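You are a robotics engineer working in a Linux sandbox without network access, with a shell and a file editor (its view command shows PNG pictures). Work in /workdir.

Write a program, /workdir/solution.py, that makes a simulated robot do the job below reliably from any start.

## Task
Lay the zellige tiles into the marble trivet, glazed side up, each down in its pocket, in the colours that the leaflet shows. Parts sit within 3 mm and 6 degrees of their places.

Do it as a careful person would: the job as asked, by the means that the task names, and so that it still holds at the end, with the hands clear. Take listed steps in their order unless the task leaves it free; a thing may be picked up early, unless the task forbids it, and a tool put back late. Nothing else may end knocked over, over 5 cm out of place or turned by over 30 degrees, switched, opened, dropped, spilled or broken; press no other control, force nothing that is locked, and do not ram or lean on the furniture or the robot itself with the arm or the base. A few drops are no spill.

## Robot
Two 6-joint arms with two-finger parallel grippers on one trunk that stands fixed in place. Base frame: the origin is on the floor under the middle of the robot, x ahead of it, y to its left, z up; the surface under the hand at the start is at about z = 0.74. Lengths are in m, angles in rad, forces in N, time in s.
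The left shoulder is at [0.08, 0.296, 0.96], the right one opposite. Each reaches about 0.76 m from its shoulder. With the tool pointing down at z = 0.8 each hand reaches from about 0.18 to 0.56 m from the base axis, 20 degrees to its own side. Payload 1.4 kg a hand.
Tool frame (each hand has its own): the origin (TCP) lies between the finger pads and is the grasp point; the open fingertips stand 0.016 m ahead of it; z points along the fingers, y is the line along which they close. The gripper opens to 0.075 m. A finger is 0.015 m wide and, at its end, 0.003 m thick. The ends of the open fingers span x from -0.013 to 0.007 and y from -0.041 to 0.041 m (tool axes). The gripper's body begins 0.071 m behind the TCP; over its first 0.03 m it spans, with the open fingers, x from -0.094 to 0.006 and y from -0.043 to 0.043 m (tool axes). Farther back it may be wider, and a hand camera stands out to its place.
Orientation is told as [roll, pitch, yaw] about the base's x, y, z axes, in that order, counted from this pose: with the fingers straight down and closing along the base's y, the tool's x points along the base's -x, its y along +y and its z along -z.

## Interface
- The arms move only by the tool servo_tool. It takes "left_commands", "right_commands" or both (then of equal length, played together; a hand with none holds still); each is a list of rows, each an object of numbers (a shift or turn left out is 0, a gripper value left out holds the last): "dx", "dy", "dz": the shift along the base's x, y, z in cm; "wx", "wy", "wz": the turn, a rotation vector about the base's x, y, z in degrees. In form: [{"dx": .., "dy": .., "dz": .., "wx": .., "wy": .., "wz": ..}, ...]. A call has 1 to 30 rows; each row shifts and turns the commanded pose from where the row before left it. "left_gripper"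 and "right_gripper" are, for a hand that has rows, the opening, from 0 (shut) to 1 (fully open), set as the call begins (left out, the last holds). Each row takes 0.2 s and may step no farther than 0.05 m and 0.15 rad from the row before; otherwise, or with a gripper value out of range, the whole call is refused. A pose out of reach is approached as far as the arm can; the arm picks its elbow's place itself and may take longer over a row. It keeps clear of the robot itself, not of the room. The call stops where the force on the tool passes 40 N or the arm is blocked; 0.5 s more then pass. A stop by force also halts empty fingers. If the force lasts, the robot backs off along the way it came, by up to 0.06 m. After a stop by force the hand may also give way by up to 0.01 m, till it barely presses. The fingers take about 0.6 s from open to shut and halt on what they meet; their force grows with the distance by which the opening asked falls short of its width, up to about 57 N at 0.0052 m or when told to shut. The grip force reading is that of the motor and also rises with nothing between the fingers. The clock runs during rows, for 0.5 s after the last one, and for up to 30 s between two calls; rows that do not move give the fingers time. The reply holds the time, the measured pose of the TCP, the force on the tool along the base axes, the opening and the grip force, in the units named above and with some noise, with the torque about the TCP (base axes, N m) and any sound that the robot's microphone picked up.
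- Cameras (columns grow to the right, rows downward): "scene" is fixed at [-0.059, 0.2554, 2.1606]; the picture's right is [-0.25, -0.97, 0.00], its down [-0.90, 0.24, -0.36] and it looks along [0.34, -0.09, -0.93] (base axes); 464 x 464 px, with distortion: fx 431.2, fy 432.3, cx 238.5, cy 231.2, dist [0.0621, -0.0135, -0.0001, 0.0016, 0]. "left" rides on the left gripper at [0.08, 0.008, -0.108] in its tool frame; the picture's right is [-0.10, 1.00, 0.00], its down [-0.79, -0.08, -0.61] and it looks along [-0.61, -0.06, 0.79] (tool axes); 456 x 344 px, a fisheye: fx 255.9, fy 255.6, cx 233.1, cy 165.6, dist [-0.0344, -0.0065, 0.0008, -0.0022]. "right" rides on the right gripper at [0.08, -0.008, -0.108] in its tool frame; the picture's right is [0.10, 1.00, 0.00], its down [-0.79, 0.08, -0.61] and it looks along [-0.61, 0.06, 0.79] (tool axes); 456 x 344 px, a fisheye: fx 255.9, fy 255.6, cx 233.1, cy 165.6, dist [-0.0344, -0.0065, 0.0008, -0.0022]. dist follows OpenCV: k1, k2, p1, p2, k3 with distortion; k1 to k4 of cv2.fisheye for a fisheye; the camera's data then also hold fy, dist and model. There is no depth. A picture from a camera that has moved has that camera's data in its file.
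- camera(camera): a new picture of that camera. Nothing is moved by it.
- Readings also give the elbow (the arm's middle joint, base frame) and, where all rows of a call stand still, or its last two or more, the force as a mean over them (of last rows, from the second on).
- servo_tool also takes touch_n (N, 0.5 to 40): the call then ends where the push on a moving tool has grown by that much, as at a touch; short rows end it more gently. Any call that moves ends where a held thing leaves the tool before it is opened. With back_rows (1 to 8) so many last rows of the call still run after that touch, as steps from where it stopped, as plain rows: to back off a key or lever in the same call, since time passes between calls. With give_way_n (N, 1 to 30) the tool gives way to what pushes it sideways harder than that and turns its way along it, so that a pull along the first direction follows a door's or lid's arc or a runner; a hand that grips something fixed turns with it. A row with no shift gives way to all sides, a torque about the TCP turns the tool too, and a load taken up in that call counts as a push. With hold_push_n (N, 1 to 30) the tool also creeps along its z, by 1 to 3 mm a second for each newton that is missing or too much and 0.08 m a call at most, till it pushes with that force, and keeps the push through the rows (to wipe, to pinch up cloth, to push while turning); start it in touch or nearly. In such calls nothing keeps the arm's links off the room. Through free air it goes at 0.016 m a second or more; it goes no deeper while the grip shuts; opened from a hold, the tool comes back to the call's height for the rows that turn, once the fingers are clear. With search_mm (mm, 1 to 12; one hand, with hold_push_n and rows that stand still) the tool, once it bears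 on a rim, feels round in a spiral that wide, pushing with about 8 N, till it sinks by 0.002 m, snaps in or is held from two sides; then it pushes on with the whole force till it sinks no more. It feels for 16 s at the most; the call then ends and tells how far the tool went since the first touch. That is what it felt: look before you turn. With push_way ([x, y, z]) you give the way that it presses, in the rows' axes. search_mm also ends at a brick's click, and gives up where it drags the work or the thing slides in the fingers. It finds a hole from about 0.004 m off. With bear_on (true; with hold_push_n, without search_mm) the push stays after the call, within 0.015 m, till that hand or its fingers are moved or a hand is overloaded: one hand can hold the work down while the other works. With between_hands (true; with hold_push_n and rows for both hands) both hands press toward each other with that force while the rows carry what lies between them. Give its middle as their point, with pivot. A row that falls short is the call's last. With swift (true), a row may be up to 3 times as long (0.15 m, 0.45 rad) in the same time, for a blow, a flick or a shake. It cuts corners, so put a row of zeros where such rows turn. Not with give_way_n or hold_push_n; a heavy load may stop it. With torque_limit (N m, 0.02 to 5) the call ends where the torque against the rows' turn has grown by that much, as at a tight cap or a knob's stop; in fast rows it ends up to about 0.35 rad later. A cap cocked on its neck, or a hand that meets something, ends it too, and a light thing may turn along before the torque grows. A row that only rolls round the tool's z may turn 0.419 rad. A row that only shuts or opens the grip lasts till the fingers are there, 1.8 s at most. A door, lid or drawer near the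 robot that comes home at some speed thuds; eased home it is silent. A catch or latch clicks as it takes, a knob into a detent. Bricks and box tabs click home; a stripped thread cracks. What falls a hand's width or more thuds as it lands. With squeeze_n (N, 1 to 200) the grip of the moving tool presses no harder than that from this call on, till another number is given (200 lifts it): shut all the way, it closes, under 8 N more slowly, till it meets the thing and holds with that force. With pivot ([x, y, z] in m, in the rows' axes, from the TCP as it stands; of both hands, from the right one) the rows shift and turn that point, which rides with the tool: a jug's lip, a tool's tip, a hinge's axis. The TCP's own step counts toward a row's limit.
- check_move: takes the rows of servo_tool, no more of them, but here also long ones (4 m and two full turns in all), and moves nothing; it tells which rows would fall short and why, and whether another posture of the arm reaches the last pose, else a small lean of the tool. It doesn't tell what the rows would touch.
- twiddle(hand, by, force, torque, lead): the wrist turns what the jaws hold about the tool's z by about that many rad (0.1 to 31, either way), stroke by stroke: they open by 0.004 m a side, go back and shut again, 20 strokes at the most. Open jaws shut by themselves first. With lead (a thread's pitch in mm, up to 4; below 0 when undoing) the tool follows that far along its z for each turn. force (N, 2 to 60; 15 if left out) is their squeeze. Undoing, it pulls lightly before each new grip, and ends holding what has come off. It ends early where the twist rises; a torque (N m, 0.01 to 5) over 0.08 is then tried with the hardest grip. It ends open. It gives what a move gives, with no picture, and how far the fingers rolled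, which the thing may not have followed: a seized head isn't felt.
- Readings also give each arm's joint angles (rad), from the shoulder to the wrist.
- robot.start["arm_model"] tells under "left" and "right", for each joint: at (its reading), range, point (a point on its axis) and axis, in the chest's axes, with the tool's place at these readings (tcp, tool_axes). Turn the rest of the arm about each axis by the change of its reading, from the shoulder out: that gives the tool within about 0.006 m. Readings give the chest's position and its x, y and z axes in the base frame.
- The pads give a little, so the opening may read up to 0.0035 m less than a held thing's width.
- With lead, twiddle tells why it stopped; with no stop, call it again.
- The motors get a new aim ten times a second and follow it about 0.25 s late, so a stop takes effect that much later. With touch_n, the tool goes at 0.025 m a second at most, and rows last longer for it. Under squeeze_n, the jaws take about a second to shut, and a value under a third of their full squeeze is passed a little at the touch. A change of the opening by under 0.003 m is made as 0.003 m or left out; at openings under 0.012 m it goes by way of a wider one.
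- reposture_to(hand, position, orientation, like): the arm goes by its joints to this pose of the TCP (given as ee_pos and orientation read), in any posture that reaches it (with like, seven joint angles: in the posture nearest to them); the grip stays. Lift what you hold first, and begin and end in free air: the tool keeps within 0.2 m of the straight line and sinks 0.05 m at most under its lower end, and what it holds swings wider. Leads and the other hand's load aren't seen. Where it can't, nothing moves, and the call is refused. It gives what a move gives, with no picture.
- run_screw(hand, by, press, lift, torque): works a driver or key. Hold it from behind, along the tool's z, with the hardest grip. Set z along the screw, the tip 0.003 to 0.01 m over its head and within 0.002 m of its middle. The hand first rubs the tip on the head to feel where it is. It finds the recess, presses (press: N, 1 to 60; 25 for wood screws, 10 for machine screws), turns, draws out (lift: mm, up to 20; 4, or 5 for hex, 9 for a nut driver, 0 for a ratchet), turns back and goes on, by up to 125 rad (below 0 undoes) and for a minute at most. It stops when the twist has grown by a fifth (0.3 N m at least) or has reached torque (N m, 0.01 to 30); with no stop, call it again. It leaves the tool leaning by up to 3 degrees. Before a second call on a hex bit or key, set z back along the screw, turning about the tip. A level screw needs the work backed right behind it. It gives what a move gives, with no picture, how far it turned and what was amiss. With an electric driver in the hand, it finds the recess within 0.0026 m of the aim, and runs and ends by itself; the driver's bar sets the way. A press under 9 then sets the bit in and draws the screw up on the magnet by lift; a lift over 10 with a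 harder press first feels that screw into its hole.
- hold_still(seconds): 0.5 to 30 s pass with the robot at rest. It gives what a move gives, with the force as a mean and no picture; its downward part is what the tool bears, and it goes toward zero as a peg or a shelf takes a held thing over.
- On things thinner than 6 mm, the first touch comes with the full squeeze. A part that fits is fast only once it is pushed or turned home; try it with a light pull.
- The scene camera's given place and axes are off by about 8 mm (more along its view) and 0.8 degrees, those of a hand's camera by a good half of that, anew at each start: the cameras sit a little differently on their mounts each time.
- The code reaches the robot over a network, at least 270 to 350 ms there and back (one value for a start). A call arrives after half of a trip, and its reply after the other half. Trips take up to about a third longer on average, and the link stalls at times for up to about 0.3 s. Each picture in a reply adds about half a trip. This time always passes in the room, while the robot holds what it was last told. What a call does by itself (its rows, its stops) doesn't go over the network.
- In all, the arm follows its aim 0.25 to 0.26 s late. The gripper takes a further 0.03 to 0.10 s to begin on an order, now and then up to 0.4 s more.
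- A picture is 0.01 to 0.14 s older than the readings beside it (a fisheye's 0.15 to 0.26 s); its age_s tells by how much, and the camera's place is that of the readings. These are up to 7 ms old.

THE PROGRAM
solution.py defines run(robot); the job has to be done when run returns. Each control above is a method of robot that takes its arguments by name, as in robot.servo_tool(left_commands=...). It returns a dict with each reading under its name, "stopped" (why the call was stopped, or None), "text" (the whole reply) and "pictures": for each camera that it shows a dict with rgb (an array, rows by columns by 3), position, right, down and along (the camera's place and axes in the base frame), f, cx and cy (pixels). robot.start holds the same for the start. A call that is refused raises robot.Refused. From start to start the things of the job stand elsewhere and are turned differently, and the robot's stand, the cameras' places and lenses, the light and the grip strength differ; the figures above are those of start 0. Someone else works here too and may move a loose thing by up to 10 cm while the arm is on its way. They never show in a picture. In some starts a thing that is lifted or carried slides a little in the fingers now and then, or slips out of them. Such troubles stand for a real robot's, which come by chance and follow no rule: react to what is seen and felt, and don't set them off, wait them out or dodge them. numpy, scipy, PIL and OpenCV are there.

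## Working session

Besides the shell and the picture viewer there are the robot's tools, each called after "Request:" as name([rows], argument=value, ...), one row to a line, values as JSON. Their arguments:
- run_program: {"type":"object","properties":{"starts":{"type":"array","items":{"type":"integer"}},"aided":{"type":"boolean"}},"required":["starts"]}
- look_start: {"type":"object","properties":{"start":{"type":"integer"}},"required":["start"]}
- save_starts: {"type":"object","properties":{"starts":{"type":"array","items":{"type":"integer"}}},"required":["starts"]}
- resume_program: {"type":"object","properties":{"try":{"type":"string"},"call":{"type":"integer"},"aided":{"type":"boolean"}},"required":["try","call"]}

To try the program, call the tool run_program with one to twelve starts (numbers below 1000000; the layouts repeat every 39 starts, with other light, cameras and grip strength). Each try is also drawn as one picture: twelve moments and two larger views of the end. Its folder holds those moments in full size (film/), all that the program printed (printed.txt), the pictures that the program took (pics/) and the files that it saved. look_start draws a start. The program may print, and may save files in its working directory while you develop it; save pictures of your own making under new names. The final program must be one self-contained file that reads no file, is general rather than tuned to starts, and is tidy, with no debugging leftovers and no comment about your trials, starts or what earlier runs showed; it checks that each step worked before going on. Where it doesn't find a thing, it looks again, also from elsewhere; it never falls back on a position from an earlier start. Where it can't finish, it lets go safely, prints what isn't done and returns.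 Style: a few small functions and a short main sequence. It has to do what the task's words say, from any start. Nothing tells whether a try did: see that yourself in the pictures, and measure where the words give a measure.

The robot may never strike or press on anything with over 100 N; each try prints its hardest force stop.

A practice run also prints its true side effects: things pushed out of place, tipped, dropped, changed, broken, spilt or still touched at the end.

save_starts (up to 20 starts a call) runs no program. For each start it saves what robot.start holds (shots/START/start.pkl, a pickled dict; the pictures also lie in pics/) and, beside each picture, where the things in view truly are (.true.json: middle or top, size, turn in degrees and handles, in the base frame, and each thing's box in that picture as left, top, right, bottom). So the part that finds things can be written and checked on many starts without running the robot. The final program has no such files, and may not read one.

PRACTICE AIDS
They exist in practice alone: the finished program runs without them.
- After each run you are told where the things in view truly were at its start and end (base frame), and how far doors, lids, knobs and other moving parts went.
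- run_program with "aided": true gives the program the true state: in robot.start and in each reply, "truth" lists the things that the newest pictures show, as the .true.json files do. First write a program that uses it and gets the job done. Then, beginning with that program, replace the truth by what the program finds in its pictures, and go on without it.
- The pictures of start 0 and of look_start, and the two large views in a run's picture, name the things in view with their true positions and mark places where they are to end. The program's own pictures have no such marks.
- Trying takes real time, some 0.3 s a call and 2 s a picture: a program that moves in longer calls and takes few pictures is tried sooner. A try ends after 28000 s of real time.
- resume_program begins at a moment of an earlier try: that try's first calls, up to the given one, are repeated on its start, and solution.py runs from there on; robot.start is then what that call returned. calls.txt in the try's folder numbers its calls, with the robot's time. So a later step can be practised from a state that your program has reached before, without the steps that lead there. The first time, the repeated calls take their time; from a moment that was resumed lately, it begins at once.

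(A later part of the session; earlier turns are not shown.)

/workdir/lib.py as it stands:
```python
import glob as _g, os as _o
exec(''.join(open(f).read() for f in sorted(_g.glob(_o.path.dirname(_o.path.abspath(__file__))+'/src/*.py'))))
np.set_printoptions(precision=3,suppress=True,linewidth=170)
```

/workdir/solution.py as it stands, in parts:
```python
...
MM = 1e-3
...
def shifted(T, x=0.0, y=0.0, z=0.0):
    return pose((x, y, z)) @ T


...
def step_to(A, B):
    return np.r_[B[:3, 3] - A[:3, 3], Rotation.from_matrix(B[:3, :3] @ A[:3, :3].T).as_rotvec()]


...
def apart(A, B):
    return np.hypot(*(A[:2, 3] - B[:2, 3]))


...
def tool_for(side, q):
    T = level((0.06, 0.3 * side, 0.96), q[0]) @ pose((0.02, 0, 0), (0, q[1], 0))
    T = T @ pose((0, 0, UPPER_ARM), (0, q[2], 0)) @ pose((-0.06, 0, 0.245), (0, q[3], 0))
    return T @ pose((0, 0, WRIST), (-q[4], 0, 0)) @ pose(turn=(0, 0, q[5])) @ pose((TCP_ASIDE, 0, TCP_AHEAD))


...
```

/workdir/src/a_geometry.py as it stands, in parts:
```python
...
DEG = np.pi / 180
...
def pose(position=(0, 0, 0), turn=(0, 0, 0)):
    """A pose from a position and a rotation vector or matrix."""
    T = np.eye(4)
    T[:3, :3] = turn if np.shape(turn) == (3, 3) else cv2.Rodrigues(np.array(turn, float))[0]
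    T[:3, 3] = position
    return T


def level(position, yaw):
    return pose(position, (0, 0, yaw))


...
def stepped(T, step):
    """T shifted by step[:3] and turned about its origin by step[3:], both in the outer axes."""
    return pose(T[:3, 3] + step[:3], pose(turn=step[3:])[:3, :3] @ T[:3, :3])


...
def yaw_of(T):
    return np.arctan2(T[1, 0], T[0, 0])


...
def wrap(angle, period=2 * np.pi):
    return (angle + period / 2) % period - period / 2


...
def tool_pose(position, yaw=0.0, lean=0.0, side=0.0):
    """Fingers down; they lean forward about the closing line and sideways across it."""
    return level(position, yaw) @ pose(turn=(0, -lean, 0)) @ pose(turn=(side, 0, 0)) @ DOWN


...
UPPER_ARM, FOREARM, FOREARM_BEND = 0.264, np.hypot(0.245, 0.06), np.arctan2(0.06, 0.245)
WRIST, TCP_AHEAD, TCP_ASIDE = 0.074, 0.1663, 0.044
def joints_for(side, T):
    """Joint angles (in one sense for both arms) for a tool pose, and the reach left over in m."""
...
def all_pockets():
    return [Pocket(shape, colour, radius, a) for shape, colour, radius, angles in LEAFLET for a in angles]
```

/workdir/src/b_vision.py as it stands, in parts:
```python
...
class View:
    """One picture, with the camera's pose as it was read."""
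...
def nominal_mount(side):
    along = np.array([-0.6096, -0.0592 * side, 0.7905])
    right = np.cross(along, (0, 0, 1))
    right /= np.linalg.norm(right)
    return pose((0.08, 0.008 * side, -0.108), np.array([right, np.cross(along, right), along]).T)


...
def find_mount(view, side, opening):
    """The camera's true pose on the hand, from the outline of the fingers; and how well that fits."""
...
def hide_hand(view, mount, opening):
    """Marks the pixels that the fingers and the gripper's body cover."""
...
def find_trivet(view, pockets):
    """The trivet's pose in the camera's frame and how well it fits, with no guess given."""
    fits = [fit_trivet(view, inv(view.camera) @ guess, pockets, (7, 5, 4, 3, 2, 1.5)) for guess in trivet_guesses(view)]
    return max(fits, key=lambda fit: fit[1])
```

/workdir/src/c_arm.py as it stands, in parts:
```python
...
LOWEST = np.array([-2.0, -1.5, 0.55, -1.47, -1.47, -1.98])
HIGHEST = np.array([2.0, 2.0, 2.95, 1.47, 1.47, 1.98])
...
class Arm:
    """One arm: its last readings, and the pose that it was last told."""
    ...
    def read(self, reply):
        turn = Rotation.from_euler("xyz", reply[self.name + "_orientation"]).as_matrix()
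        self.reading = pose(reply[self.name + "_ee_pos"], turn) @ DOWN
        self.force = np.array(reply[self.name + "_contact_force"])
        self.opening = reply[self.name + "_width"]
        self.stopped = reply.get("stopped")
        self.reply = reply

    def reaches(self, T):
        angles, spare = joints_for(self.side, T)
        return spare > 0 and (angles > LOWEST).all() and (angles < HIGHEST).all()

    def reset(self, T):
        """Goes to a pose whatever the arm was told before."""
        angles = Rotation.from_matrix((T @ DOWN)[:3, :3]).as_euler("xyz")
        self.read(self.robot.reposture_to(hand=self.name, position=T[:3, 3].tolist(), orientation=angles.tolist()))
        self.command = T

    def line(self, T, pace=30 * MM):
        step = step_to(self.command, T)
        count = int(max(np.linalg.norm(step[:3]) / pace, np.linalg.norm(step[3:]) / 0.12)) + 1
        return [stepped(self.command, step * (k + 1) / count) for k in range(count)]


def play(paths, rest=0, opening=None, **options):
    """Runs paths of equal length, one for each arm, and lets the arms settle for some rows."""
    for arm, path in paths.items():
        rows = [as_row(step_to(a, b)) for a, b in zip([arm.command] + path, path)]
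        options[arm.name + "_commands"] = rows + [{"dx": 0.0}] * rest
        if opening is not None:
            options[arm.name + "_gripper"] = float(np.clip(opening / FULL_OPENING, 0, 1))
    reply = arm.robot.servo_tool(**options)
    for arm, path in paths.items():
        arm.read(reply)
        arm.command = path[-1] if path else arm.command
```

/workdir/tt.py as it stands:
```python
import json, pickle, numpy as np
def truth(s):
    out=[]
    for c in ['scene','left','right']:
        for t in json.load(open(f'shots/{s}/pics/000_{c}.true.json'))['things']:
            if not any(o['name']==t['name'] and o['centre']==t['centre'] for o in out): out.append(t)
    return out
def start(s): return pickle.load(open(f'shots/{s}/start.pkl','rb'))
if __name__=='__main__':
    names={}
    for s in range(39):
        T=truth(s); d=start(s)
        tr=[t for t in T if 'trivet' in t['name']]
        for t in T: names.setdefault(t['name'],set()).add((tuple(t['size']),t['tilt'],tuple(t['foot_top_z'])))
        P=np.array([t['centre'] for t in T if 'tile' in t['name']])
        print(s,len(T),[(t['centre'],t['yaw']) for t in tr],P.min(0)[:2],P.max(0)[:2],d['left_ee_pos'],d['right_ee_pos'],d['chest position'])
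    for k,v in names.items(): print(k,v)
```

View /workdir/runs/011_start0/film.png

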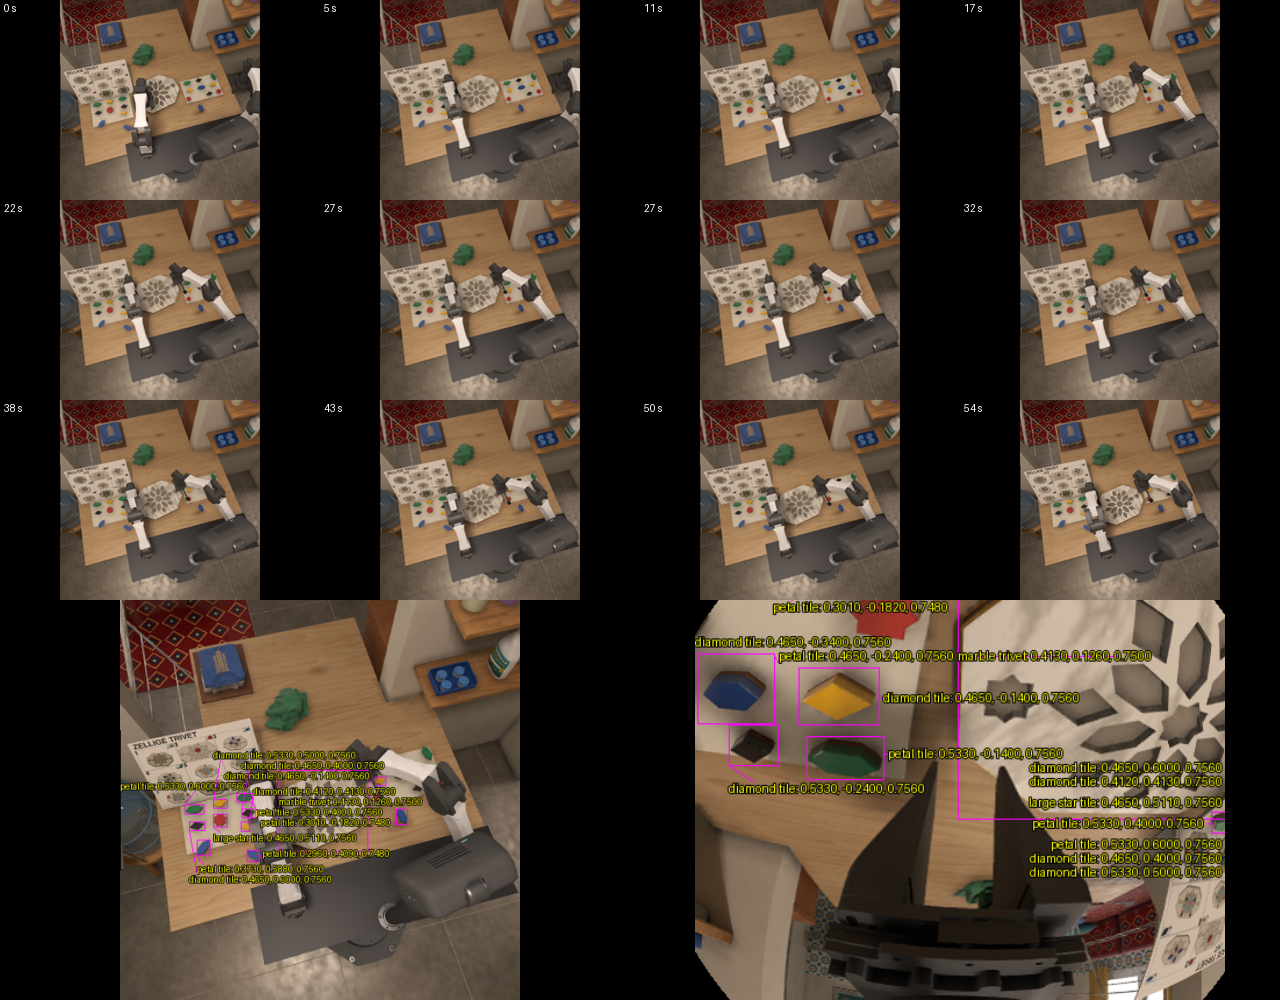

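```bash
cd /workdir && head -16 runs/011_start0/printed.txt | cut -c1-220; ls runs/011_start0 runs/011_start0/pics
```

```text
left 0.0
above | l [474.1 301.  787. ] e[-0.4  1.3  0.9  0.1  0.1 -0.3] F[ 0.5 -0.1  1. ] w42.0 
touch | l [473.9 300.6 767.9] e[-0.4  1.3  0.9  0.1  0.1 -0.3] F[-3.7 -0.9  0.4] w42.0 stopped in row 14 (left hand): the force on the tool changed by as much as was asked; the commanded pose now lies on the row's line, 
grip | l [473.7 301.3 767.9] e[-0.6  2.   0.9  0.6  0.1 -0.4] F[-4.7  0.4  1.6] w16.0 
right 20.0
above | r [541.9 -41.  787.3] e[-0.7  0.9  2.5  0.3  0.1  0.4] F[-6.7 -4.2  0.5] w42.0 
touch | r [540.9 -40.7 771.9] e[-0.7  0.9  2.5  0.3  0.1  0.4] F[3.4 1.6 2.9] w42.0 stopped in row 11 (right hand): the force on the tool changed by as much as was asked; the commanded pose now lies on the row's line, as
grip | r [541.2 -41.  772.5] e[-0.4  0.6  3.1  0.2 -0.1  0.9] F[4.1 3.6 3.6] w16.2 
(0, 0, 5) | l [473.8 301.5 769.1] e[-0.5  2.2 -2.9  0.7  0.1 -0.5] F[ 0.7 -0.1 -3.4] w16.0 | r [541.6 -41.3 773.4] e[ 0.   0.3 -1.   0.3 -0.2  1.1] F[-4.6 -1.3 -3.7] w16.2 
(0, 0, 5) | l [473.5 301.4 770. ] e[-0.8  2.1 -7.   0.7  0.2 -0.6] F[ -4.1   0.4 -12.8] w16.0 | r [541.6 -41.1 774.6] e[ 0.   0.5 -4.8  0.3 -0.2  1.1] F[ -7.1  -2.6 -10.6] w16.2 
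(0, 0, 5) | l [474.  301.6 771.3] e[ -0.3   2.3 -10.7   0.6   0.1  -0.9] F[  1.   -0.9 -18. ] w16.0 | r [538.8 -43.4 775.4] e[-2.8 -1.8 -9.  -0.5  0.7  1. ] F[ -9.9  -4.2 -15. ] w16.2 
(-10, 0, 0) | l [470.7 301.9 771.2] e[  6.4   2.6 -10.8   0.7  -1.2  -0.8] F[  9.8  -0.6 -17.3] w16.0 | r [536.7 -42.2 776.2] e[ 5.1 -0.6 -8.2 -0.3 -1.   1. ] F[ 11.    5.9 -11. ] w16.2 
(-10, 0, 0) | l [460.5 301.4 771. ] e[  6.2   2.1 -11.    0.7  -1.2  -0.4] F[  7.9  -0.7 -18.4] w16.0 | r [527.7 -41.7 776.2] e[ 6.1 -0.1 -8.2 -0.2 -1.3  1.4] F[ 11.    6.  -11.3] w16.2 
(-10, 0, 0) | l [450.  300.9 771.6] e[  5.7   1.6 -10.4   0.6  -0.9  -0.4] F[  8.2  -1.9 -18.2] w16.0 | r [517.6 -41.2 776.2] e[ 6.   0.4 -8.2 -0.3 -1.4  1.4] F[ 11.3   5.6 -12.2] w16.2 
(-10, 0, 0) | l [439.8 300.5 771.2] e[  5.5   1.2 -10.8   0.5  -0.9  -0.5] F[  7.5  -1.4 -19. ] w16.0 | r [506.9 -41.6 776.4] e[ 5.3  0.  -8.  -0.3 -1.4  1.3] F[ 10.    5.8 -12.2] w16.2 
(-10, 0, 0) | l [429.8 300.4 771.9] e[  5.5   1.1 -10.1   0.5  -0.9  -0.5] F[  7.5  -0.9 -19.2] w16.0 | r [496.9 -42.  776.1] e[ 5.3 -0.4 -8.3 -0.2 -1.2  1.1] F[  9.1   5.6 -12.9] w16.2 
runs/011_start0:
calls.txt
film
film.png
pics
printed.txt
solution.py

runs/011_start0/pics:
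000_left.json
000_left.png
000_right.json
000_right.png
000_scene.json
000_scene.png
008_left.json
008_left.png
016_right.json
016_right.png
034_left.json
034_left.png
035_right.json
035_right.png
```

```bash
cd /workdir && python3 -c "
from tt import *
for s in range(39):
    T=truth(s); t=[t for t in T if 'trivet' in t['name']][0]
    P=np.array([x['centre'] for x in T if 'tile' in x['name']])
    near=[tuple(np.round(p[:2],2).tolist()) for p in P if abs(p[1]-t['centre'][1])<0.24 and p[0]<t['centre'][0]]
    print(s,t['centre'][:2],t['yaw'],near)
"
```

```text
0 [0.51, 0.13] -78.0 []
1 [0.56, 0.08] -78.0 []
2 [0.51, 0.03] -78.0 []
3 [0.51, 0.03] -78.0 []
4 [0.56, 0.03] -78.0 []
5 [0.51, 0.03] -78.0 []
6 [0.476, 0.11] -166.0 []
7 [0.55, 0.097] 177.0 [(0.46, -0.14), (0.53, -0.14)]
8 [0.51, -0.02] -78.0 []
9 [0.493, 0.015] 1.0 []
10 [0.56, -0.02] -78.0 []
11 [0.51, 0.03] -78.0 []
12 [0.56, 0.13] -78.0 []
13 [0.51, 0.03] -78.0 []
14 [0.51, 0.03] -78.0 []
15 [0.515, -0.087] 169.0 [(0.48, 0.12)]
16 [0.51, 0.08] -78.0 []
17 [0.51, 0.03] -78.0 []
18 [0.56, -0.02] -78.0 []
19 [0.56, -0.02] -78.0 []
20 [0.51, 0.03] -78.0 []
21 [0.601, 0.114] -5.0 [(0.52, 0.34)]
22 [0.56, 0.03] -78.0 []
23 [0.51, 0.08] -78.0 []
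24 [0.559, 0.035] 178.0 []
25 [0.403, 0.034] 178.0 []
26 [0.51, 0.03] -78.0 []
27 [0.56, -0.02] -78.0 []
28 [0.478, -0.075] 4.0 []
29 [0.51, -0.07] -78.0 []
30 [0.49, -0.098] -9.0 []
31 [0.51, -0.07] -78.0 []
32 [0.508, 0.011] -179.0 []
33 [0.43, 0.016] 3.0 [(0.4, 0.21)]
34 [0.464, 0.003] 168.0 []
35 [0.56, 0.03] -78.0 []
36 [0.459, -0.059] 175.0 []
37 [0.51, 0.03] -78.0 []
38 [0.51, 0.13] -78.0 []
```

```bash
cd /workdir && cat > reach2.py <<'EOF'
from lib import *
from tt import *
GR={'petal':[0,180],'diamond':[32.2,-32.2,147.8,-147.8],'large star':list(np.arange(8)*45+22.5),'small star':list(np.arange(8)*45+22.5)}
def ok(side,T):
    a,sp=joints_for(side,T); return sp>0 and (a>LOWEST).all() and (a<HIGHEST).all()
def need(W,p,side):
    P=W@p.place; best=99
    for g in GR[p.shape]:
        yaw=wrap(yaw_of(P)+g*DEG)
        if abs(yaw)>2.6: continue
        for l in range(0,min(best,56),3):
            if ok(side,tool_pose((*P[:2,3],0.775),yaw,l*DEG)@pose((0,0,-.009))): best=l; break
    return best
PK=all_pockets()
def worst(W,lim=99):
    out=[]
    for p in sorted(PK,key=lambda p:-(W@p.place)[0,3])[:7]:
        out.append(min(need(W,p,1),need(W,p,-1)))
        if out[-1]>lim: break
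    return sorted(out)[::-1]
seen={}
for s in range(39):
    t=[t for t in truth(s) if 'trivet' in t['name']][0]; key=(*t['centre'][:2],t['yaw'])
    if key in seen: continue
    seen[key]=1; c=np.array(t['centre']); y=t['yaw']*DEG
    o=[worst(level(c,y))]
    for rots in ([0],[0,-8,8,-16,16,-24,24]):
        best=([99],)
        for d in (0,-20,20,-40,40):
            for r in rots:
                w=worst(level(c-0.043*np.array([np.cos(d*DEG),np.sin(d*DEG),0]),y+r*DEG),best[0][0])
                if w<best[0]: best=(w,d,r)
        o.append(best)
    print(s,key,o[0][:3],*[(b[0][:4],*b[1:]) for b in o[1:]])
EOF
time python3 reach2.py
```

```text
0 (0.51, 0.13, -78.0) [24, 21, 18] ([15, 12, 6, 3], 0, 0) ([12, 12, 6, 0], -20, -8)
1 (0.56, 0.08, -78.0) [42, 36, 33] ([30, 24, 21, 21], -20, 0) ([27, 27, 21, 18], -20, -16)
2 (0.51, 0.03, -78.0) [30, 30, 27] ([21, 21, 18, 0], 20, 0) ([21, 18, 15, 12], -20, -16)
4 (0.56, 0.03, -78.0) [42, 42, 39] ([33, 30, 27, 27], 0, 0) ([33, 27, 27, 27], 0, 8)
6 (0.476, 0.11, -166.0) [24, 18, 9] ([15, 9, 0, 0], 0, 0) ([6, 3, 0, 0], -20, 24)
7 (0.55, 0.097, 177.0) [54, 48, 36] ([36, 24, 24, 18], 0, 0) ([30, 27, 21, 18], -20, 24)
8 (0.51, -0.02, -78.0) [33, 33, 27] ([24, 15, 15, 0], 0, 0) ([21, 18, 18, 12], 0, 24)
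9 (0.493, 0.015, 1.0) [42, 30, 24] ([30, 18, 15, 6], -20, 0) ([21, 21, 12, 12], -20, 24)
10 (0.56, -0.02, -78.0) [45, 42, 39] ([33, 33, 33, 30], -20, 0) ([30, 30, 30, 27], 0, -24)
12 (0.56, 0.13, -78.0) [36, 33, 30] ([24, 21, 21, 18], -20, 0) ([24, 21, 18, 15], -20, -16)
15 (0.515, -0.087, 169.0) [36, 30, 24] ([27, 21, 12, 9], 20, 0) ([18, 18, 18, 12], 0, -24)
16 (0.51, 0.08, -78.0) [30, 24, 21] ([18, 9, 9, 0], -20, 0) ([18, 9, 9, 0], -20, 0)
21 (0.601, 0.114, -5.0) [99, 99, 48] ([48, 36, 33, 27], -20, 0) ([42, 39, 30, 27], 0, 24)
24 (0.559, 0.035, 178.0) [99, 45, 42] ([45, 33, 30, 24], -20, 0) ([36, 36, 27, 24], -20, 24)
25 (0.403, 0.034, 178.0) [21, 9, 3] ([0, 0, 0, 0], 0, 0) ([0, 0, 0, 0], 0, 0)
28 (0.478, -0.075, 4.0) [33, 21, 21] ([24, 12, 6, 0], 0, 0) ([15, 12, 3, 3], 20, -24)
29 (0.51, -0.07, -78.0) [30, 27, 21] ([18, 18, 12, 9], 20, 0) ([18, 18, 12, 6], 20, -8)
30 (0.49, -0.098, -9.0) [30, 24, 18] ([21, 12, 9, 3], 20, 0) ([12, 9, 6, 0], 20, -24)
32 (0.508, 0.011, -179.0) [45, 33, 27] ([33, 24, 18, 18], -20, 0) ([27, 21, 18, 18], 0, 24)
33 (0.43, 0.016, 3.0) [27, 15, 9] ([18, 0, 0, 0], 0, 0) ([0, 0, 0, 0], 0, 16)
34 (0.464, 0.003, 168.0) [33, 24, 18] ([24, 9, 0, 0], 20, 0) ([15, 6, 0, 0], 0, -24)
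36 (0.459, -0.059, 175.0) [27, 21, 18] ([18, 3, 0, 0], 0, 0) ([9, 0, 0, 0], 20, -24)
real	0m11.708s
user	0m11.762s
sys	0m0.064s
```

```bash
cd /workdir && python3 - <<'EOF'
s=open('src/c_arm.py').read()
s=s.replace('''

def play(paths''','''
    def arc(self, T):
        """A way on which the joints turn evenly, and which doesn't sag."""
        start, end = (joints_for(self.side, P)[0] for P in (self.command, T))
        count = int(max(apart(self.command, T) / (30 * MM), abs(end - start).sum() / 0.13, len(self.line(T)) - 1)) + 1
        path = [tool_for(self.side, q) for q in np.linspace(start, end, count + 1)[1:]]
        for P, z in zip(path, np.linspace(self.command[2, 3], T[2, 3], count + 1)[1:]):
            P[2, 3] = max(P[2, 3], z)
        return path

    def follow(self, path, rest=0, **options):
        for k in range(0, max(len(path), 1), 24):
            play({self: path[k:k + 24]}, rest * (k + 24 >= len(path)), **options)


def play(paths''')
open('src/c_arm.py','w').write(s)
EOF
cat > e.py <<'EOF'

import pickle
def run(robot):
    t=[t for t in robot.start['truth'] if 'trivet' in t['name']][0]
    c=np.array(t['centre'])+(0,0,.01); LOG=[]
    arms=[Arm(robot,'left'),Arm(robot,'right')]; rng=np.random.default_rng(1)
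    park=lambda a: tool_pose((0.26,0.36*a.side,0.96))
    def shot(a,T,tag):
        a.follow(a.arc(T),rest=5); 
        e=step_to(a.command,a.reading)
        if a.stopped or np.linalg.norm(e[:3])>.012: print(tag,e.round(3),a.stopped)
        LOG.append(dict(tag=tag,name=a.name,side=a.side,reading=a.reading,command=a.command,opening=a.opening,pic=robot.camera(camera=a.name)['pictures'][a.name],reply={k:v for k,v in a.reply.items() if k not in('text','pictures')}))
    for a in arms: a.reset(park(a))
    for a in arms:
        for x,y,z,yaw,lean in [(0.26,0.36,0.96,0,-10),(0.3,0.5,0.94,0,0),(0.42,0.5,0.92,0,-10),(0.44,0.33,0.92,0,-10),(0.42,0.16,0.92,0,-10),(0.27,0.16,0.94,0,-10)]:
            T=tool_pose((x,y*a.side,z),yaw*DEG,lean*DEG)
            if a.reaches(T): shot(a,T,'survey')
            else: print('no',x,y,joints_for(a.side,T))
        n=0; Ts=[]
        while len(Ts)<12:
            yaw=rng.uniform(-150,90)*DEG*a.side; lean=rng.uniform(-15,30)*DEG; h=rng.uniform(0.05,0.15)
            T=tool_pose(c+(*rng.uniform(-.06,.06,2),h),yaw,lean)
            T=shifted(T,*(-np.array([np.cos(yaw),np.sin(yaw)])*(h*np.tan(lean+.5)-0.04)))
            if a.reaches(T) and T[1,3]*a.side>-0.12: Ts.append(T)
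        for T in sorted(Ts,key=lambda T:joints_for(a.side,T)[0][5]): shot(a,T,'trivet')
        a.follow(a.arc(park(a)))
    pickle.dump((LOG,robot.start['truth']),open('log.pkl','wb'))
EOF
cat src/*.py e.py > solution.py
```

```text
(no output)
```

Request:
run_program(starts=[1,6,20,33], aided=true)

```text
start 1: the program ran to its end; ended at 154 s after 67 calls; force stops 0; side effects: none; picture: runs/012_start1/film.png
truly, at the start (base frame, m): marble trivet middle [0.56, 0.08, 0.75], turned -78.0 degrees; large star tile middle [0.515, 0.45, 0.756], turned -93.0 degrees; petal tile middle [0.404, 0.51, 0.754], turned -57.0 degrees; diamond tile middle [0.313, 0.426, 0.748], turned -68.0 degrees; petal tile middle [0.583, 0.55, 0.756], turned -90.0 degrees; diamond tile middle [0.583, -0.29, 0.756], turned -87.0 degrees; petal tile middle [0.503, 0.348, 0.756], turned -61.0 degrees; diamond tile middle [0.515, -0.19, 0.756], turned -87.0 degrees; petal tile middle [0.583, 0.35, 0.756], turned -93.0 degrees; diamond tile middle [0.515, 0.55, 0.756], turned -87.0 degrees; petal tile middle [0.515, -0.29, 0.756], turned -93.0 degrees; diamond tile middle [0.515, -0.39, 0.756], turned -90.0 degrees; petal tile middle [0.583, -0.19, 0.756], turned -90.0 degrees; diamond tile middle [0.329, 0.332, 0.748], turned -94.0 degrees; petal tile middle [0.447, -0.242, 0.756], turned -90.0 degrees; diamond tile middle [0.583, 0.45, 0.756], turned -87.0 degrees
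truly, at the end (base frame, m): marble trivet middle [0.56, 0.08, 0.75], turned -78.0 degrees; large star tile middle [0.515, 0.45, 0.756], turned -93.0 degrees; petal tile middle [0.404, 0.51, 0.754], turned -57.0 degrees; diamond tile middle [0.313, 0.426, 0.748], turned -68.0 degrees; petal tile middle [0.583, 0.55, 0.756], turned -90.0 degrees; diamond tile middle [0.583, -0.29, 0.756], turned -87.0 degrees; petal tile middle [0.503, 0.348, 0.756], turned -61.0 degrees; petal tile middle [0.583, 0.35, 0.756], turned -93.0 degrees; diamond tile middle [0.515, 0.55, 0.756], turned -87.0 degrees; petal tile middle [0.515, -0.29, 0.756], turned -93.0 degrees; diamond tile middle [0.515, -0.39, 0.756], turned -90.0 degrees; petal tile middle [0.583, -0.19, 0.756], turned -90.0 degrees; diamond tile middle [0.329, 0.332, 0.748], turned -94.0 degrees; petal tile middle [0.447, -0.242, 0.756], turned -90.0 degrees; diamond tile middle [0.583, 0.45, 0.756], turned -87.0 degrees; petal tile middle [0.583, -0.39, 0.756], turned -93.0 degrees
no 0.42 0.5 (array([0.43339691, 0.97989624, 0.66327465, 1.65710099, 0.0729894 ,
       0.42759121]), np.float64(0.01150288692260415))
no 0.44 0.33 (array([0.0662439 , 0.82534208, 0.94620454, 1.54420386, 0.01149497,
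       0.06524038]), np.float64(0.03181739248317994))
no 0.42 0.16 (array([-0.31325222,  0.82849343,  0.94022838,  1.53906978, -0.05353599,
       -0.30879208]), np.float64(0.03128653788324687))
no 0.42 0.5 (array([-0.43339691,  0.97989624,  0.66327465,  1.65710099, -0.0729894 ,
       -0.42759121]), np.float64(0.01150288692260415))
no 0.44 0.33 (array([-0.0662439 ,  0.82534208,  0.94620454,  1.54420386, -0.01149497,
       -0.06524038]), np.float64(0.03181739248317994))
no 0.42 0.16 (array([0.31325222, 0.82849343, 0.94022838, 1.53906978, 0.05353599,
       0.30879208]), np.float64(0.03128653788324687))

start 6: the program ran to its end; ended at 171 s after 68 calls; force stops 0; side effects: none; picture: runs/012_start6/film.png
truly, at the start (base frame, m): marble trivet middle [0.476, 0.11, 0.75], turned -166.0 degrees; large star tile middle [0.515, 0.5, 0.756], turned -93.0 degrees; petal tile middle [0.405, 0.561, 0.755], turned 11.0 degrees; diamond tile middle [0.28, 0.412, 0.748], turned 82.0 degrees; petal tile middle [0.583, 0.6, 0.756], turned -90.0 degrees; diamond tile middle [0.583, -0.24, 0.756], turned -87.0 degrees; petal tile middle [0.44, 0.41, 0.756], turned -135.0 degrees; diamond tile middle [0.515, -0.14, 0.756], turned -87.0 degrees; petal tile middle [0.583, 0.4, 0.756], turned -93.0 degrees; diamond tile middle [0.515, 0.6, 0.756], turned -87.0 degrees; petal tile middle [0.528, -0.266, 0.756], turned 87.0 degrees; diamond tile middle [0.515, -0.34, 0.756], turned -90.0 degrees; petal tile middle [0.583, -0.14, 0.756], turned -90.0 degrees; diamond tile middle [0.515, 0.4, 0.756], turned -90.0 degrees; petal tile middle [0.396, -0.195, 0.753], turned 1.0 degrees; diamond tile middle [0.583, 0.5, 0.756], turned -87.0 degrees
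truly, at the end (base frame, m): marble trivet middle [0.476, 0.11, 0.75], turned -166.0 degrees; large star tile middle [0.515, 0.5, 0.756], turned -93.0 degrees; petal tile middle [0.405, 0.561, 0.755], turned 11.0 degrees; diamond tile middle [0.28, 0.412, 0.748], turned 82.0 degrees; petal tile middle [0.583, 0.6, 0.756], turned -90.0 degrees; diamond tile middle [0.583, -0.24, 0.756], turned -87.0 degrees; petal tile middle [0.44, 0.41, 0.756], turned -135.0 degrees; petal tile middle [0.583, 0.4, 0.756], turned -93.0 degrees; diamond tile middle [0.515, 0.6, 0.756], turned -87.0 degrees; petal tile middle [0.528, -0.266, 0.756], turned 87.0 degrees; diamond tile middle [0.515, -0.34, 0.756], turned -90.0 degrees; petal tile middle [0.583, -0.14, 0.756], turned -90.0 degrees; diamond tile middle [0.515, 0.4, 0.756], turned -90.0 degrees; petal tile middle [0.396, -0.195, 0.753], turned 1.0 degrees; diamond tile middle [0.583, 0.5, 0.756], turned -87.0 degrees; petal tile middle [0.583, -0.34, 0.756], turned -93.0 degrees
no 0.42 0.5 (array([0.43339691, 0.97989624, 0.66327465, 1.65710099, 0.0729894 ,
       0.42759121]), np.float64(0.01150288692260415))
no 0.44 0.33 (array([0.0662439 , 0.82534208, 0.94620454, 1.54420386, 0.01149497,
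       0.06524038]), np.float64(0.03181739248317994))
no 0.42 0.16 (array([-0.31325222,  0.82849343,  0.94022838,  1.53906978, -0.05353599,
       -0.30879208]), np.float64(0.03128653788324687))
no 0.42 0.5 (array([-0.43339691,  0.97989624,  0.66327465,  1.65710099, -0.0729894 ,
       -0.42759121]), np.float64(0.01150288692260415))
no 0.44 0.33 (array([-0.0662439 ,  0.82534208,  0.94620454,  1.54420386, -0.01149497,
       -0.06524038]), np.float64(0.03181739248317994))
no 0.42 0.16 (array([0.31325222, 0.82849343, 0.94022838, 1.53906978, 0.05353599,
       0.30879208]), np.float64(0.03128653788324687))

start 20: the program ran to its end; ended at 172 s after 68 calls; force stops 0; side effects: none; picture: runs/012_start20/film.png
truly, at the start (base frame, m): marble trivet middle [0.51, 0.03, 0.75], turned -78.0 degrees; large star tile middle [0.235, 0.305, 0.748], turned 63.0 degrees; petal tile middle [0.361, 0.465, 0.756], turned -170.0 degrees; diamond tile middle [0.397, 0.4, 0.756], turned -90.0 degrees; petal tile middle [0.533, 0.5, 0.756], turned -90.0 degrees; diamond tile middle [0.533, -0.34, 0.756], turned -87.0 degrees; petal tile middle [0.397, 0.3, 0.756], turned -87.0 degrees; diamond tile middle [0.465, -0.24, 0.756], turned -87.0 degrees; petal tile middle [0.533, 0.3, 0.756], turned -93.0 degrees; diamond tile middle [0.445, 0.492, 0.756], turned -165.0 degrees; petal tile middle [0.48, -0.324, 0.756], turned 96.0 degrees; diamond tile middle [0.465, -0.44, 0.756], turned -90.0 degrees; petal tile middle [0.533, -0.24, 0.756], turned -90.0 degrees; diamond tile middle [0.319, 0.295, 0.748], turned 169.0 degrees; petal tile middle [0.397, -0.292, 0.756], turned -90.0 degrees; diamond tile middle [0.495, 0.412, 0.756], turned 39.0 degrees
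truly, at the end (base frame, m): marble trivet middle [0.51, 0.03, 0.75], turned -78.0 degrees; large star tile middle [0.235, 0.305, 0.748], turned 63.0 degrees; petal tile middle [0.361, 0.465, 0.756], turned -170.0 degrees; diamond tile middle [0.397, 0.4, 0.756], turned -90.0 degrees; petal tile middle [0.533, 0.5, 0.756], turned -90.0 degrees; diamond tile middle [0.533, -0.34, 0.756], turned -87.0 degrees; petal tile middle [0.397, 0.3, 0.756], turned -87.0 degrees; diamond tile middle [0.465, -0.24, 0.756], turned -87.0 degrees; petal tile middle [0.533, 0.3, 0.756], turned -93.0 degrees; diamond tile middle [0.445, 0.492, 0.756], turned -165.0 degrees; petal tile middle [0.48, -0.324, 0.756], turned 96.0 degrees; diamond tile middle [0.465, -0.44, 0.756], turned -90.0 degrees; petal tile middle [0.533, -0.24, 0.756], turned -90.0 degrees; diamond tile middle [0.319, 0.295, 0.748], turned 169.0 degrees; petal tile middle [0.397, -0.292, 0.756], turned -90.0 degrees; diamond tile middle [0.495, 0.412, 0.756], turned 39.0 degrees
no 0.42 0.5 (array([0.43339691, 0.97989624, 0.66327465, 1.65710099, 0.0729894 ,
       0.42759121]), np.float64(0.01150288692260415))
no 0.44 0.33 (array([0.0662439 , 0.82534208, 0.94620454, 1.54420386, 0.01149497,
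       0.06524038]), np.float64(0.03181739248317994))
no 0.42 0.16 (array([-0.31325222,  0.82849343,  0.94022838,  1.53906978, -0.05353599,
       -0.30879208]), np.float64(0.03128653788324687))
no 0.42 0.5 (array([-0.43339691,  0.97989624,  0.66327465,  1.65710099, -0.0729894 ,
       -0.42759121]), np.float64(0.01150288692260415))
no 0.44 0.33 (array([-0.0662439 ,  0.82534208,  0.94620454,  1.54420386, -0.01149497,
       -0.06524038]), np.float64(0.03181739248317994))
no 0.42 0.16 (array([0.31325222, 0.82849343, 0.94022838, 1.53906978, 0.05353599,
       0.30879208]), np.float64(0.03128653788324687))

start 33: the program ran to its end; ended at 183 s after 69 calls; force stops 0; side effects: none; picture: runs/012_start33/film.png
truly, at the start (base frame, m): marble trivet middle [0.43, 0.016, 0.75], turned 3.0 degrees; large star tile middle [0.325, 0.292, 0.748], turned 140.0 degrees; petal tile middle [0.401, 0.209, 0.748], turned -160.0 degrees; diamond tile middle [0.467, 0.413, 0.756], turned 141.0 degrees; petal tile middle [0.533, 0.5, 0.756], turned -90.0 degrees; diamond tile middle [0.533, -0.34, 0.756], turned -87.0 degrees; petal tile middle [0.378, 0.414, 0.756], turned -6.0 degrees; diamond tile middle [0.465, -0.24, 0.756], turned -87.0 degrees; petal tile middle [0.482, 0.216, 0.753], turned 107.0 degrees; diamond tile middle [0.428, 0.488, 0.756], turned 156.0 degrees; petal tile middle [0.465, -0.34, 0.756], turned -93.0 degrees; diamond tile middle [0.465, -0.44, 0.756], turned -90.0 degrees; petal tile middle [0.533, -0.24, 0.756], turned -90.0 degrees; diamond tile middle [0.213, 0.304, 0.748], turned -88.0 degrees; petal tile middle [0.303, -0.32, 0.748], turned -134.0 degrees; diamond tile middle [0.533, 0.4, 0.756], turned -87.0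 degrees
truly, at the end (base frame, m): marble trivet middle [0.43, 0.016, 0.75], turned 3.0 degrees; large star tile middle [0.325, 0.292, 0.748], turned 140.0 degrees; petal tile middle [0.401, 0.209, 0.748], turned -160.0 degrees; diamond tile middle [0.467, 0.413, 0.756], turned 141.0 degrees; petal tile middle [0.533, 0.5, 0.756], turned -90.0 degrees; diamond tile middle [0.533, -0.34, 0.756], turned -87.0 degrees; petal tile middle [0.378, 0.414, 0.756], turned -6.0 degrees; diamond tile middle [0.465, -0.24, 0.756], turned -87.0 degrees; petal tile middle [0.482, 0.216, 0.753], turned 107.0 degrees; diamond tile middle [0.428, 0.488, 0.756], turned 156.0 degrees; petal tile middle [0.465, -0.34, 0.756], turned -93.0 degrees; diamond tile middle [0.465, -0.44, 0.756], turned -90.0 degrees; petal tile middle [0.533, -0.24, 0.756], turned -90.0 degrees; diamond tile middle [0.213, 0.304, 0.748], turned -88.0 degrees; petal tile middle [0.303, -0.32, 0.748], turned -134.0 degrees; diamond tile middle [0.533, 0.4, 0.756], turned -87.0 degrees
no 0.42 0.5 (array([0.43339691, 0.97989624, 0.66327465, 1.65710099, 0.0729894 ,
       0.42759121]), np.float64(0.01150288692260415))
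no 0.44 0.33 (array([0.0662439 , 0.82534208, 0.94620454, 1.54420386, 0.01149497,
       0.06524038]), np.float64(0.03181739248317994))
no 0.42 0.16 (array([-0.31325222,  0.82849343,  0.94022838,  1.53906978, -0.05353599,
       -0.30879208]), np.float64(0.03128653788324687))
no 0.42 0.5 (array([-0.43339691,  0.97989624,  0.66327465,  1.65710099, -0.0729894 ,
       -0.42759121]), np.float64(0.01150288692260415))
no 0.44 0.33 (array([-0.0662439 ,  0.82534208,  0.94620454,  1.54420386, -0.01149497,
       -0.06524038]), np.float64(0.03181739248317994))
no 0.42 0.16 (array([0.31325222, 0.82849343, 0.94022838, 1.53906978, 0.05353599,
       0.30879208]), np.float64(0.03128653788324687))
```

```bash
ls /workdir/runs
```

```text
003_start3
004_start0
005_start0
006_start0
007_start0
008_start0
009_start0
010_start2
010_start8
011_start0
012_start1
012_start20
012_start33
012_start6
```

```bash
cd /workdir && cat > cal.py <<'EOF'
from lib import *
import pickle
from tt import truth
OUT={}
for s in (1,6,20,33):
    LOG,tr=pickle.load(open(f'runs/012_start{s}/log.pkl','rb'))
    t=[t for t in tr if 'trivet' in t['name']][0]; W=level(np.array(t['centre'])+(0,0,.01),t['yaw']*DEG)
    for side in (1,-1):
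        L=[l for l in LOG if l['side']==side]
        ms=[]
        for l in L:
            v=l['view']=View(l['pic']); m,sh=find_mount(v,side,l['opening']); ms.append((sh,step_to(nominal_mount(side),m),m))
        good=np.array([m[1] for m in ms if m[0]>.85]); mount=stepped(nominal_mount(side),np.median(good,0))
        print(s,side,len(good),'mount',(np.median(good,0)*([1e3]*3+[1/DEG]*3)).round(1),'sd',(good.std(0)*([1e3]*3+[1/DEG]*3)).round(2))
        obs=[]
        for l in L:
            v=l['view']; hide_hand(v,mount,l['opening']); v.camera=l['reading']@mount
            if l['tag']!='trivet': continue
            T,share=find_trivet(v,all_pockets())
            if abs(wrap(yaw_of(v.camera@T)-yaw_of(W)))>2: T=T@level((0,0,0),np.pi)
            if share>.8 and abs(wrap(yaw_of(v.camera@T)-yaw_of(W)))<.3: obs.append((joints_for(side,l['reading'])[0],T,l))
        OUT[s,side]=dict(mount=mount,obs=obs,W=W,L=L)
pickle.dump(OUT,open('cal.pkl','wb'))
EOF
python3 cal.py; cat > cal2.py <<'EOF'
from lib import *
import pickle
OUT=pickle.load(open('cal.pkl','rb'))
U=np.array([1e3]*3+[1/DEG]*3)
for (s,side),d in OUT.items():
    def res(p,n):
        p=np.r_[p,np.zeros(18-len(p))]
        m=stepped(d['mount'],np.r_[p[9:12]*.1,p[6:9]]); W=stepped(d['W'],np.r_[p[12:15]*.1,0,0,p[15]])
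        return np.array([step_to(W,tool_for(side,q+p[:6])@m@T)*U for q,T,l in d['obs']])
    o=[f'{s} {side} n={len(d["obs"])} raw {np.sqrt((res([],0)**2).mean(0)).round(1)}']
    for n in (6,16):
        r=least_squares(lambda p:np.r_[(res(p,n)*[1,1,1,3,3,3]).ravel(),p*10],np.zeros(n))
        o.append(f'   {n}: {np.sqrt((res(r.x,n)**2).mean(0)).round(2)} {(r.x[:9]/DEG).round(1)} {(r.x[9:15]*100).round(1)}')
    print(*o,sep='\n')
EOF
python3 cal2.py
```

```text
1 1 10 mount [ 0.4  3.2 -0.6 -0.4  0.2 -0.4] sd [0.11 0.28 0.17 0.05 0.07 0.12]
1 -1 7 mount [-5.8  0.7  2.7  0.1 -0.2  0.1] sd [0.09 0.33 0.14 0.09 0.05 0.11]
6 1 13 mount [-6.  -0.2  4.5 -0.2 -0.5 -0.1] sd [0.05 0.25 0.09 0.05 0.04 0.1 ]
6 -1 11 mount [-0.9 -0.  -7.6  0.4  0.2  0. ] sd [0.12 0.37 0.13 0.07 0.07 0.13]
20 1 10 mount [-4.7 -4.   2.8 -0.4  0.  -0.1] sd [0.05 0.17 0.09 0.05 0.03 0.05]
20 -1 13 mount [ 2.6  0.4 -4.7  0.  -0.2  0.1] sd [0.06 0.18 0.17 0.05 0.06 0.06]
33 1 11 mount [ 1.1  0.3 -0.3 -0.6 -0.2  0.1] sd [0.11 0.36 0.11 0.07 0.07 0.12]
33 -1 11 mount [ 2.8 -2.6  2.2  0.1 -0.2  0.2] sd [0.16 0.29 0.08 0.03 0.07 0.12]
1 1 n=12 raw [4.1 1.9 5.  0.8 1.8 2.1]
   6: [1.65 1.23 1.5  0.21 0.29 0.16] [-0.4 -1.6  2.3 -2.4  0.9 -2.5] []
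   16: [0.7  1.13 0.49 0.13 0.09 0.16] [-0.4 -0.3  1.2 -2.6  1.  -1.5  0.3 -0.2 -0.6] [ 0.7 -1.3  1.8  5.3 -2.1 -5.1]
1 -1 n=12 raw [1.7 1.3 2.6 1.1 0.4 0.3]
   6: [0.79 1.21 0.82 0.07 0.15 0.14] [-0.5 -0.6  1.3 -0.8  1.2  0.2] []
   16: [0.69 0.94 0.67 0.15 0.09 0.14] [-0.5 -0.5  1.6 -1.   1.2  0.7  0.2 -0.3 -0.3] [ 2.3  1.4 -0.1 -1.9 -1.2 -2.2]
6 1 n=12 raw [2.7 6.  3.1 1.1 1.9 0.9]
   6: [1.81 1.64 1.65 0.19 0.39 0.15] [-0.3 -1.4  2.2 -2.6 -0.4  0.7] []
   16: [0.51 0.89 0.41 0.13 0.16 0.09] [-0.3  0.   0.1 -2.  -0.3  1.6  0.4 -0.2  0.3] [-0.9  1.8 -2.5  6.7 -2.3  1.5]
6 -1 n=12 raw [2.6 4.1 6.6 2.5 1.1 3. ]
   6: [1.5  1.46 0.73 0.22 0.16 0.22] [ 0.3  0.8 -0.6  0.7 -1.5 -3.3] []
   16: [0.85 1.06 0.73 0.19 0.15 0.22] [ 0.3  0.3  1.5 -0.6 -1.5 -1.5  0.3 -0.2 -1.2] [ 1.5 -0.6  2.1 -4.1 -3.9 -7.8]
20 1 n=12 raw [5.3 9.3 9.1 1.3 3.5 0.4]
   6: [2.19 1.85 2.25 0.27 0.38 0.2 ] [-1.2 -2.6  3.7 -4.4  1.  -1.2] []
   16: [0.77 0.74 0.5  0.12 0.08 0.11] [-1.  -0.4  0.8 -3.9  0.9 -0.3  0.2 -0.3 -0. ] [-0.3 -0.4  0.7 10.  -5.3 -2.6]
20 -1 n=12 raw [ 3.5 12.7  8.8  1.3  3.3  1.6]
   6: [2.05 1.74 1.14 0.31 0.34 0.21] [-1.1  2.1 -2.8  3.7  0.5  0.7] []
   16: [0.84 1.09 0.56 0.1  0.16 0.16] [-1.  -0.1  0.6  2.9  0.4  1.2 -0.  -0.3  0.4] [ 1.1  0.9  1.8 -8.4 -5.4  0.1]
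33 1 n=12 raw [1.7 3.1 1.3 1.3 0.8 0.5]
   6: [1.03 1.51 1.04 0.17 0.29 0.18] [ 0.2 -1.2  2.1 -2.2 -0.7  0.5] []
   16: [0.43 1.09 0.59 0.14 0.17 0.15] [ 0.2 -0.5  1.2 -1.8 -0.8  0.6  0.3 -0.3  0. ] [-0.5  0.8 -3.3  1.8 -1.4  3.2]
33 -1 n=12 raw [2.6 6.7 3.7 1.5 1.  2.5]
   6: [2.21 1.95 1.45 0.28 0.43 0.23] [-0.4  1.2 -1.6  1.8 -0.3 -2.8] []
   16: [1.02 0.76 0.73 0.1  0.14 0.16] [-0.4 -0.3  0.3  1.9 -0.3 -1.8 -0.2 -0.3 -0.7] [-0.6 -1.4 -0.5 -6.3 -4.9  4. ]
```

```bash
cd /workdir && cat > cal2.py <<'EOF'
from lib import *
import pickle
OUT=pickle.load(open('cal.pkl','rb'))
U=np.array([1e3]*3+[1/DEG]*3)
def fk(side,q,L):
    T = level((0.06, 0.3 * side, 0.96), q[0]) @ pose((0.02, 0, 0), (0, q[1], 0))
    T = T @ pose((0, 0, UPPER_ARM+L[0]), (0, q[2], 0)) @ pose((-0.06, 0, 0.245+L[1]), (0, q[3], 0))
    return T @ pose((0, 0, WRIST+L[2]), (-q[4], 0, 0)) @ pose(turn=(0, 0, q[5])) @ pose((TCP_ASIDE, 0, TCP_AHEAD))
G=dict(off=6,mount=6,W=4,scale=1,sag=3,gain=6,links=3,back=6,ecc=12)
def fit(d,side,groups):
    n=sum(G[g] for g in groups)
    def un(p):
        o={g:np.zeros(k) for g,k in G.items()}; i=0
        for g in groups: o[g]=p[i:i+G[g]]; i+=G[g]
        return o
    def res(p):
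        o=un(p); m=stepped(d['mount'],o['mount']*[.1,.1,.1,1,1,1]); W=stepped(d['W'],np.r_[o['W'][:3]*.1,0,0,o['W'][3]]); R=[]
        for q,T,l in d['obs']:
            a=np.cumsum(q[1:4]); g=np.sin(a-[0,.24,0]); sag=np.r_[0,o['sag']*[g[0]+g[1]*.5,g[1],g[2]],0,0]
            e=np.clip((joints_for(side,l['command'])[0]-q)/.005,-1,1)
            T=T.copy(); T[:3,3]*=1+o['scale']
            R.append(step_to(W,fk(side,q+o['off']+sag+o['gain']*q+o['back']*e+o['ecc'][:6]*np.sin(q)+o['ecc'][6:]*np.cos(q),o['links']*.1)@m@T)*U)
        return np.array(R)
    r=least_squares(lambda p:np.r_[(res(p)*[1,1,1,4,4,4]).ravel(),p*10],np.zeros(n))
    return res(r.x),un(r.x)
import sys
for groups in sys.argv[1:]:
    groups=groups.split(','); F=[fit(d,side,groups) for (s,side),d in OUT.items()]
    print(groups,np.sqrt((np.concatenate([f[0] for f in F])**2).mean(0)).round(2))
    g=groups[-1]
    for f in F: print('    ',(f[1][g]*100).round(1),end='')
    print()
EOF
python3 cal2.py off off,mount off,scale off,sag off,gain off,links off,back off,W off,W,back off,W,scale off,W,mount off,W,sag
```

```text
['off'] [1.84 1.63 1.41 0.2  0.27 0.18]
     [-0.8 -3.   4.5 -4.6  1.6 -4.3]     [-0.8 -1.1  2.3 -1.5  2.1  0.3]     [-0.5 -2.7  4.1 -4.8 -0.7  1.1]     [ 0.6  1.6 -1.3  1.5 -2.7 -5.7]     [-2.1 -4.9  7.  -8.2  1.8 -2.2]     [-1.9  3.9 -5.4  7.   0.9  1.2]     [ 0.4 -2.2  3.8 -4.  -1.3  0.9]     [-0.7  2.4 -3.3  3.5 -0.5 -5. ]
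['off', 'mount'] [1.52 1.44 1.27 0.19 0.19 0.17]
     [ 1.  -2.1 -0.6  0.4 -0.6 -0.7]     [ 1.   0.5 -1.3  0.1 -0.3 -0.2]     [-0.1  0.6  0.1  0.5 -0.6  0.2]     [-1.  -2.1 -0.6 -0.1 -0.1 -1.5]     [ 1.5 -2.3 -1.2 -0.2 -0.8  0.5]     [-0.5 -0.1 -1.6 -0.5 -0.2  0.8]     [-0.1  0.8 -1.9  0.5 -0.5 -0.1]     [-1.5 -1.7 -3.  -0.4 -0.3 -1.4]
['off', 'scale'] [1.76 1.44 1.42 0.2  0.27 0.18]
     [0.]     [-0.3]     [1.]     [0.6]     [-0.2]     [0.8]     [0.5]     [1.2]
['off', 'sag'] [1.42 1.54 0.75 0.23 0.27 0.18]
     [ 1.5  1.1 -1. ]     [0.3 3.5 0.7]     [1.3 3.8 1. ]     [ 0.1 -0.4  1.2]     [ 2.3  0.8 -1. ]     [-1.2 -3.1  0.3]     [0.8 1.5 0.7]     [-0.3 -7.   1.1]
['off', 'gain'] [1.13 1.13 0.84 0.22 0.25 0.17]
     [-0.9 -0.  -1.2 -0.2 -0.6 -0.2]     [ 0.2 -0.  -0.3 -0.3  0.  -0.2]     [-1.6 -0.6 -1.8 -1.1 -1.4 -0.1]     [-2.   0.5  0.5 -0.4 -0.5 -0.7]     [ 0.5  0.  -1.8 -0.4 -0.2 -0. ]     [-2.7  0.7  1.7  0.5 -0.3 -0.1]     [-0.4 -0.1 -0.8 -0.7 -0.6 -0.1]     [-1.2 -0.5  0.5 -0.4  2.6  0. ]
['off', 'links'] [1.14 1.47 0.82 0.18 0.22 0.18]
     [-2.6 -4.8 -2. ]     [-1.8  0.3 -2.7]     [-3.  -4.8 -2.5]     [ 0.5  1.5 -3.1]     [-5.  -7.4 -3.2]     [ 2.1  4.5 -0.5]     [-2.  -2.2 -2.8]     [-0.6  4.2 -5. ]
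['off', 'back'] [1.6  1.45 1.11 0.21 0.24 0.16]
     [-0.4  0.1 -0.2  0.3 -0.2 -0.2]     [-0.1 -0.1 -0.2  0.  -0.   0.1]     [-0.4 -0.1 -0.4 -0.4 -0.2 -0.2]     [ 0.2  0.1 -0.   0.1  0.2 -0.6]     [-0.4  0.2 -0.3 -0.  -0.3  0.2]     [-0.4 -0.3 -0.2 -0.1  0.  -0.2]     [-0.   0.1  0.1  0.2 -0.1  0.1]     [-0.5 -0.3 -0.5 -0.4  0.  -0.2]
['off', 'W'] [1.05 1.25 0.69 0.16 0.2  0.15]
     [ 6.4 -2.7 -1.5 -0.1]     [ 1.3  1.1 -0.5 -0. ]     [ 7.3 -2.8 -1.1 -1.7]     [-2.8 -2.8 -2.5 -0.6]     [10.6 -5.7 -0.9 -1.2]     [-8.  -5.1  2.2 -1.7]     [ 3.  -2.5 -1.1  0.3]     [-5.5 -4.   1.1 -1.8]
['off', 'W', 'back'] [0.88 1.12 0.6  0.15 0.18 0.14]
     [-0.8 -0.1 -0.   0.  -0.3 -0.1]     [-0.1 -0.1 -0.1 -0.   0.   0.2]     [-0.3 -0.1 -0.1 -0.3 -0.2 -0.1]     [ 0.2  0.1 -0.   0.1  0.1 -0.6]     [-0.2  0.  -0.1 -0.1 -0.   0.1]     [-0.4 -0.   0.  -0.1 -0.1 -0.1]     [-0.  -0.1  0.   0.1  0.   0.1]     [-0.3 -0.1 -0.1 -0.2 -0.  -0.2]
['off', 'W', 'scale'] [0.88 1.03 0.74 0.16 0.2  0.15]
     [0.7]     [-0.3]     [1.]     [0.3]     [0.9]     [0.4]     [0.6]     [1.3]
['off', 'W', 'mount'] [0.76 0.99 0.63 0.12 0.12 0.15]
     [ 0.5 -1.2  1.9  0.6 -0.3 -1. ]     [ 2.1  1.3 -0.   0.2 -0.4 -0.5]     [-1.   1.8 -2.5  0.7 -0.3  0.6]     [ 1.4 -0.7  2.2  0.4 -0.3 -2. ]     [-0.4 -0.4  0.7  0.3 -0.4 -0. ]     [ 1.   0.9  1.8 -0.  -0.4  0.8]     [-0.6  0.9 -3.4  0.5 -0.4  0.1]     [-0.6 -1.4 -0.5 -0.4 -0.6 -1.3]
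['off', 'W', 'sag'] [0.96 1.2  0.63 0.16 0.19 0.15]
     [ 1.5 -1.3 -0.2]     [0.  2.7 1.3]     [0.9 1.4 1.9]     [ 1.2 -0.2  0.6]     [ 1.8 -1.7  0.3]     [ 0.8 -1.7 -0.2]     [ 0.2 -0.2  0.9]     [0.6 3.  1.6]
```

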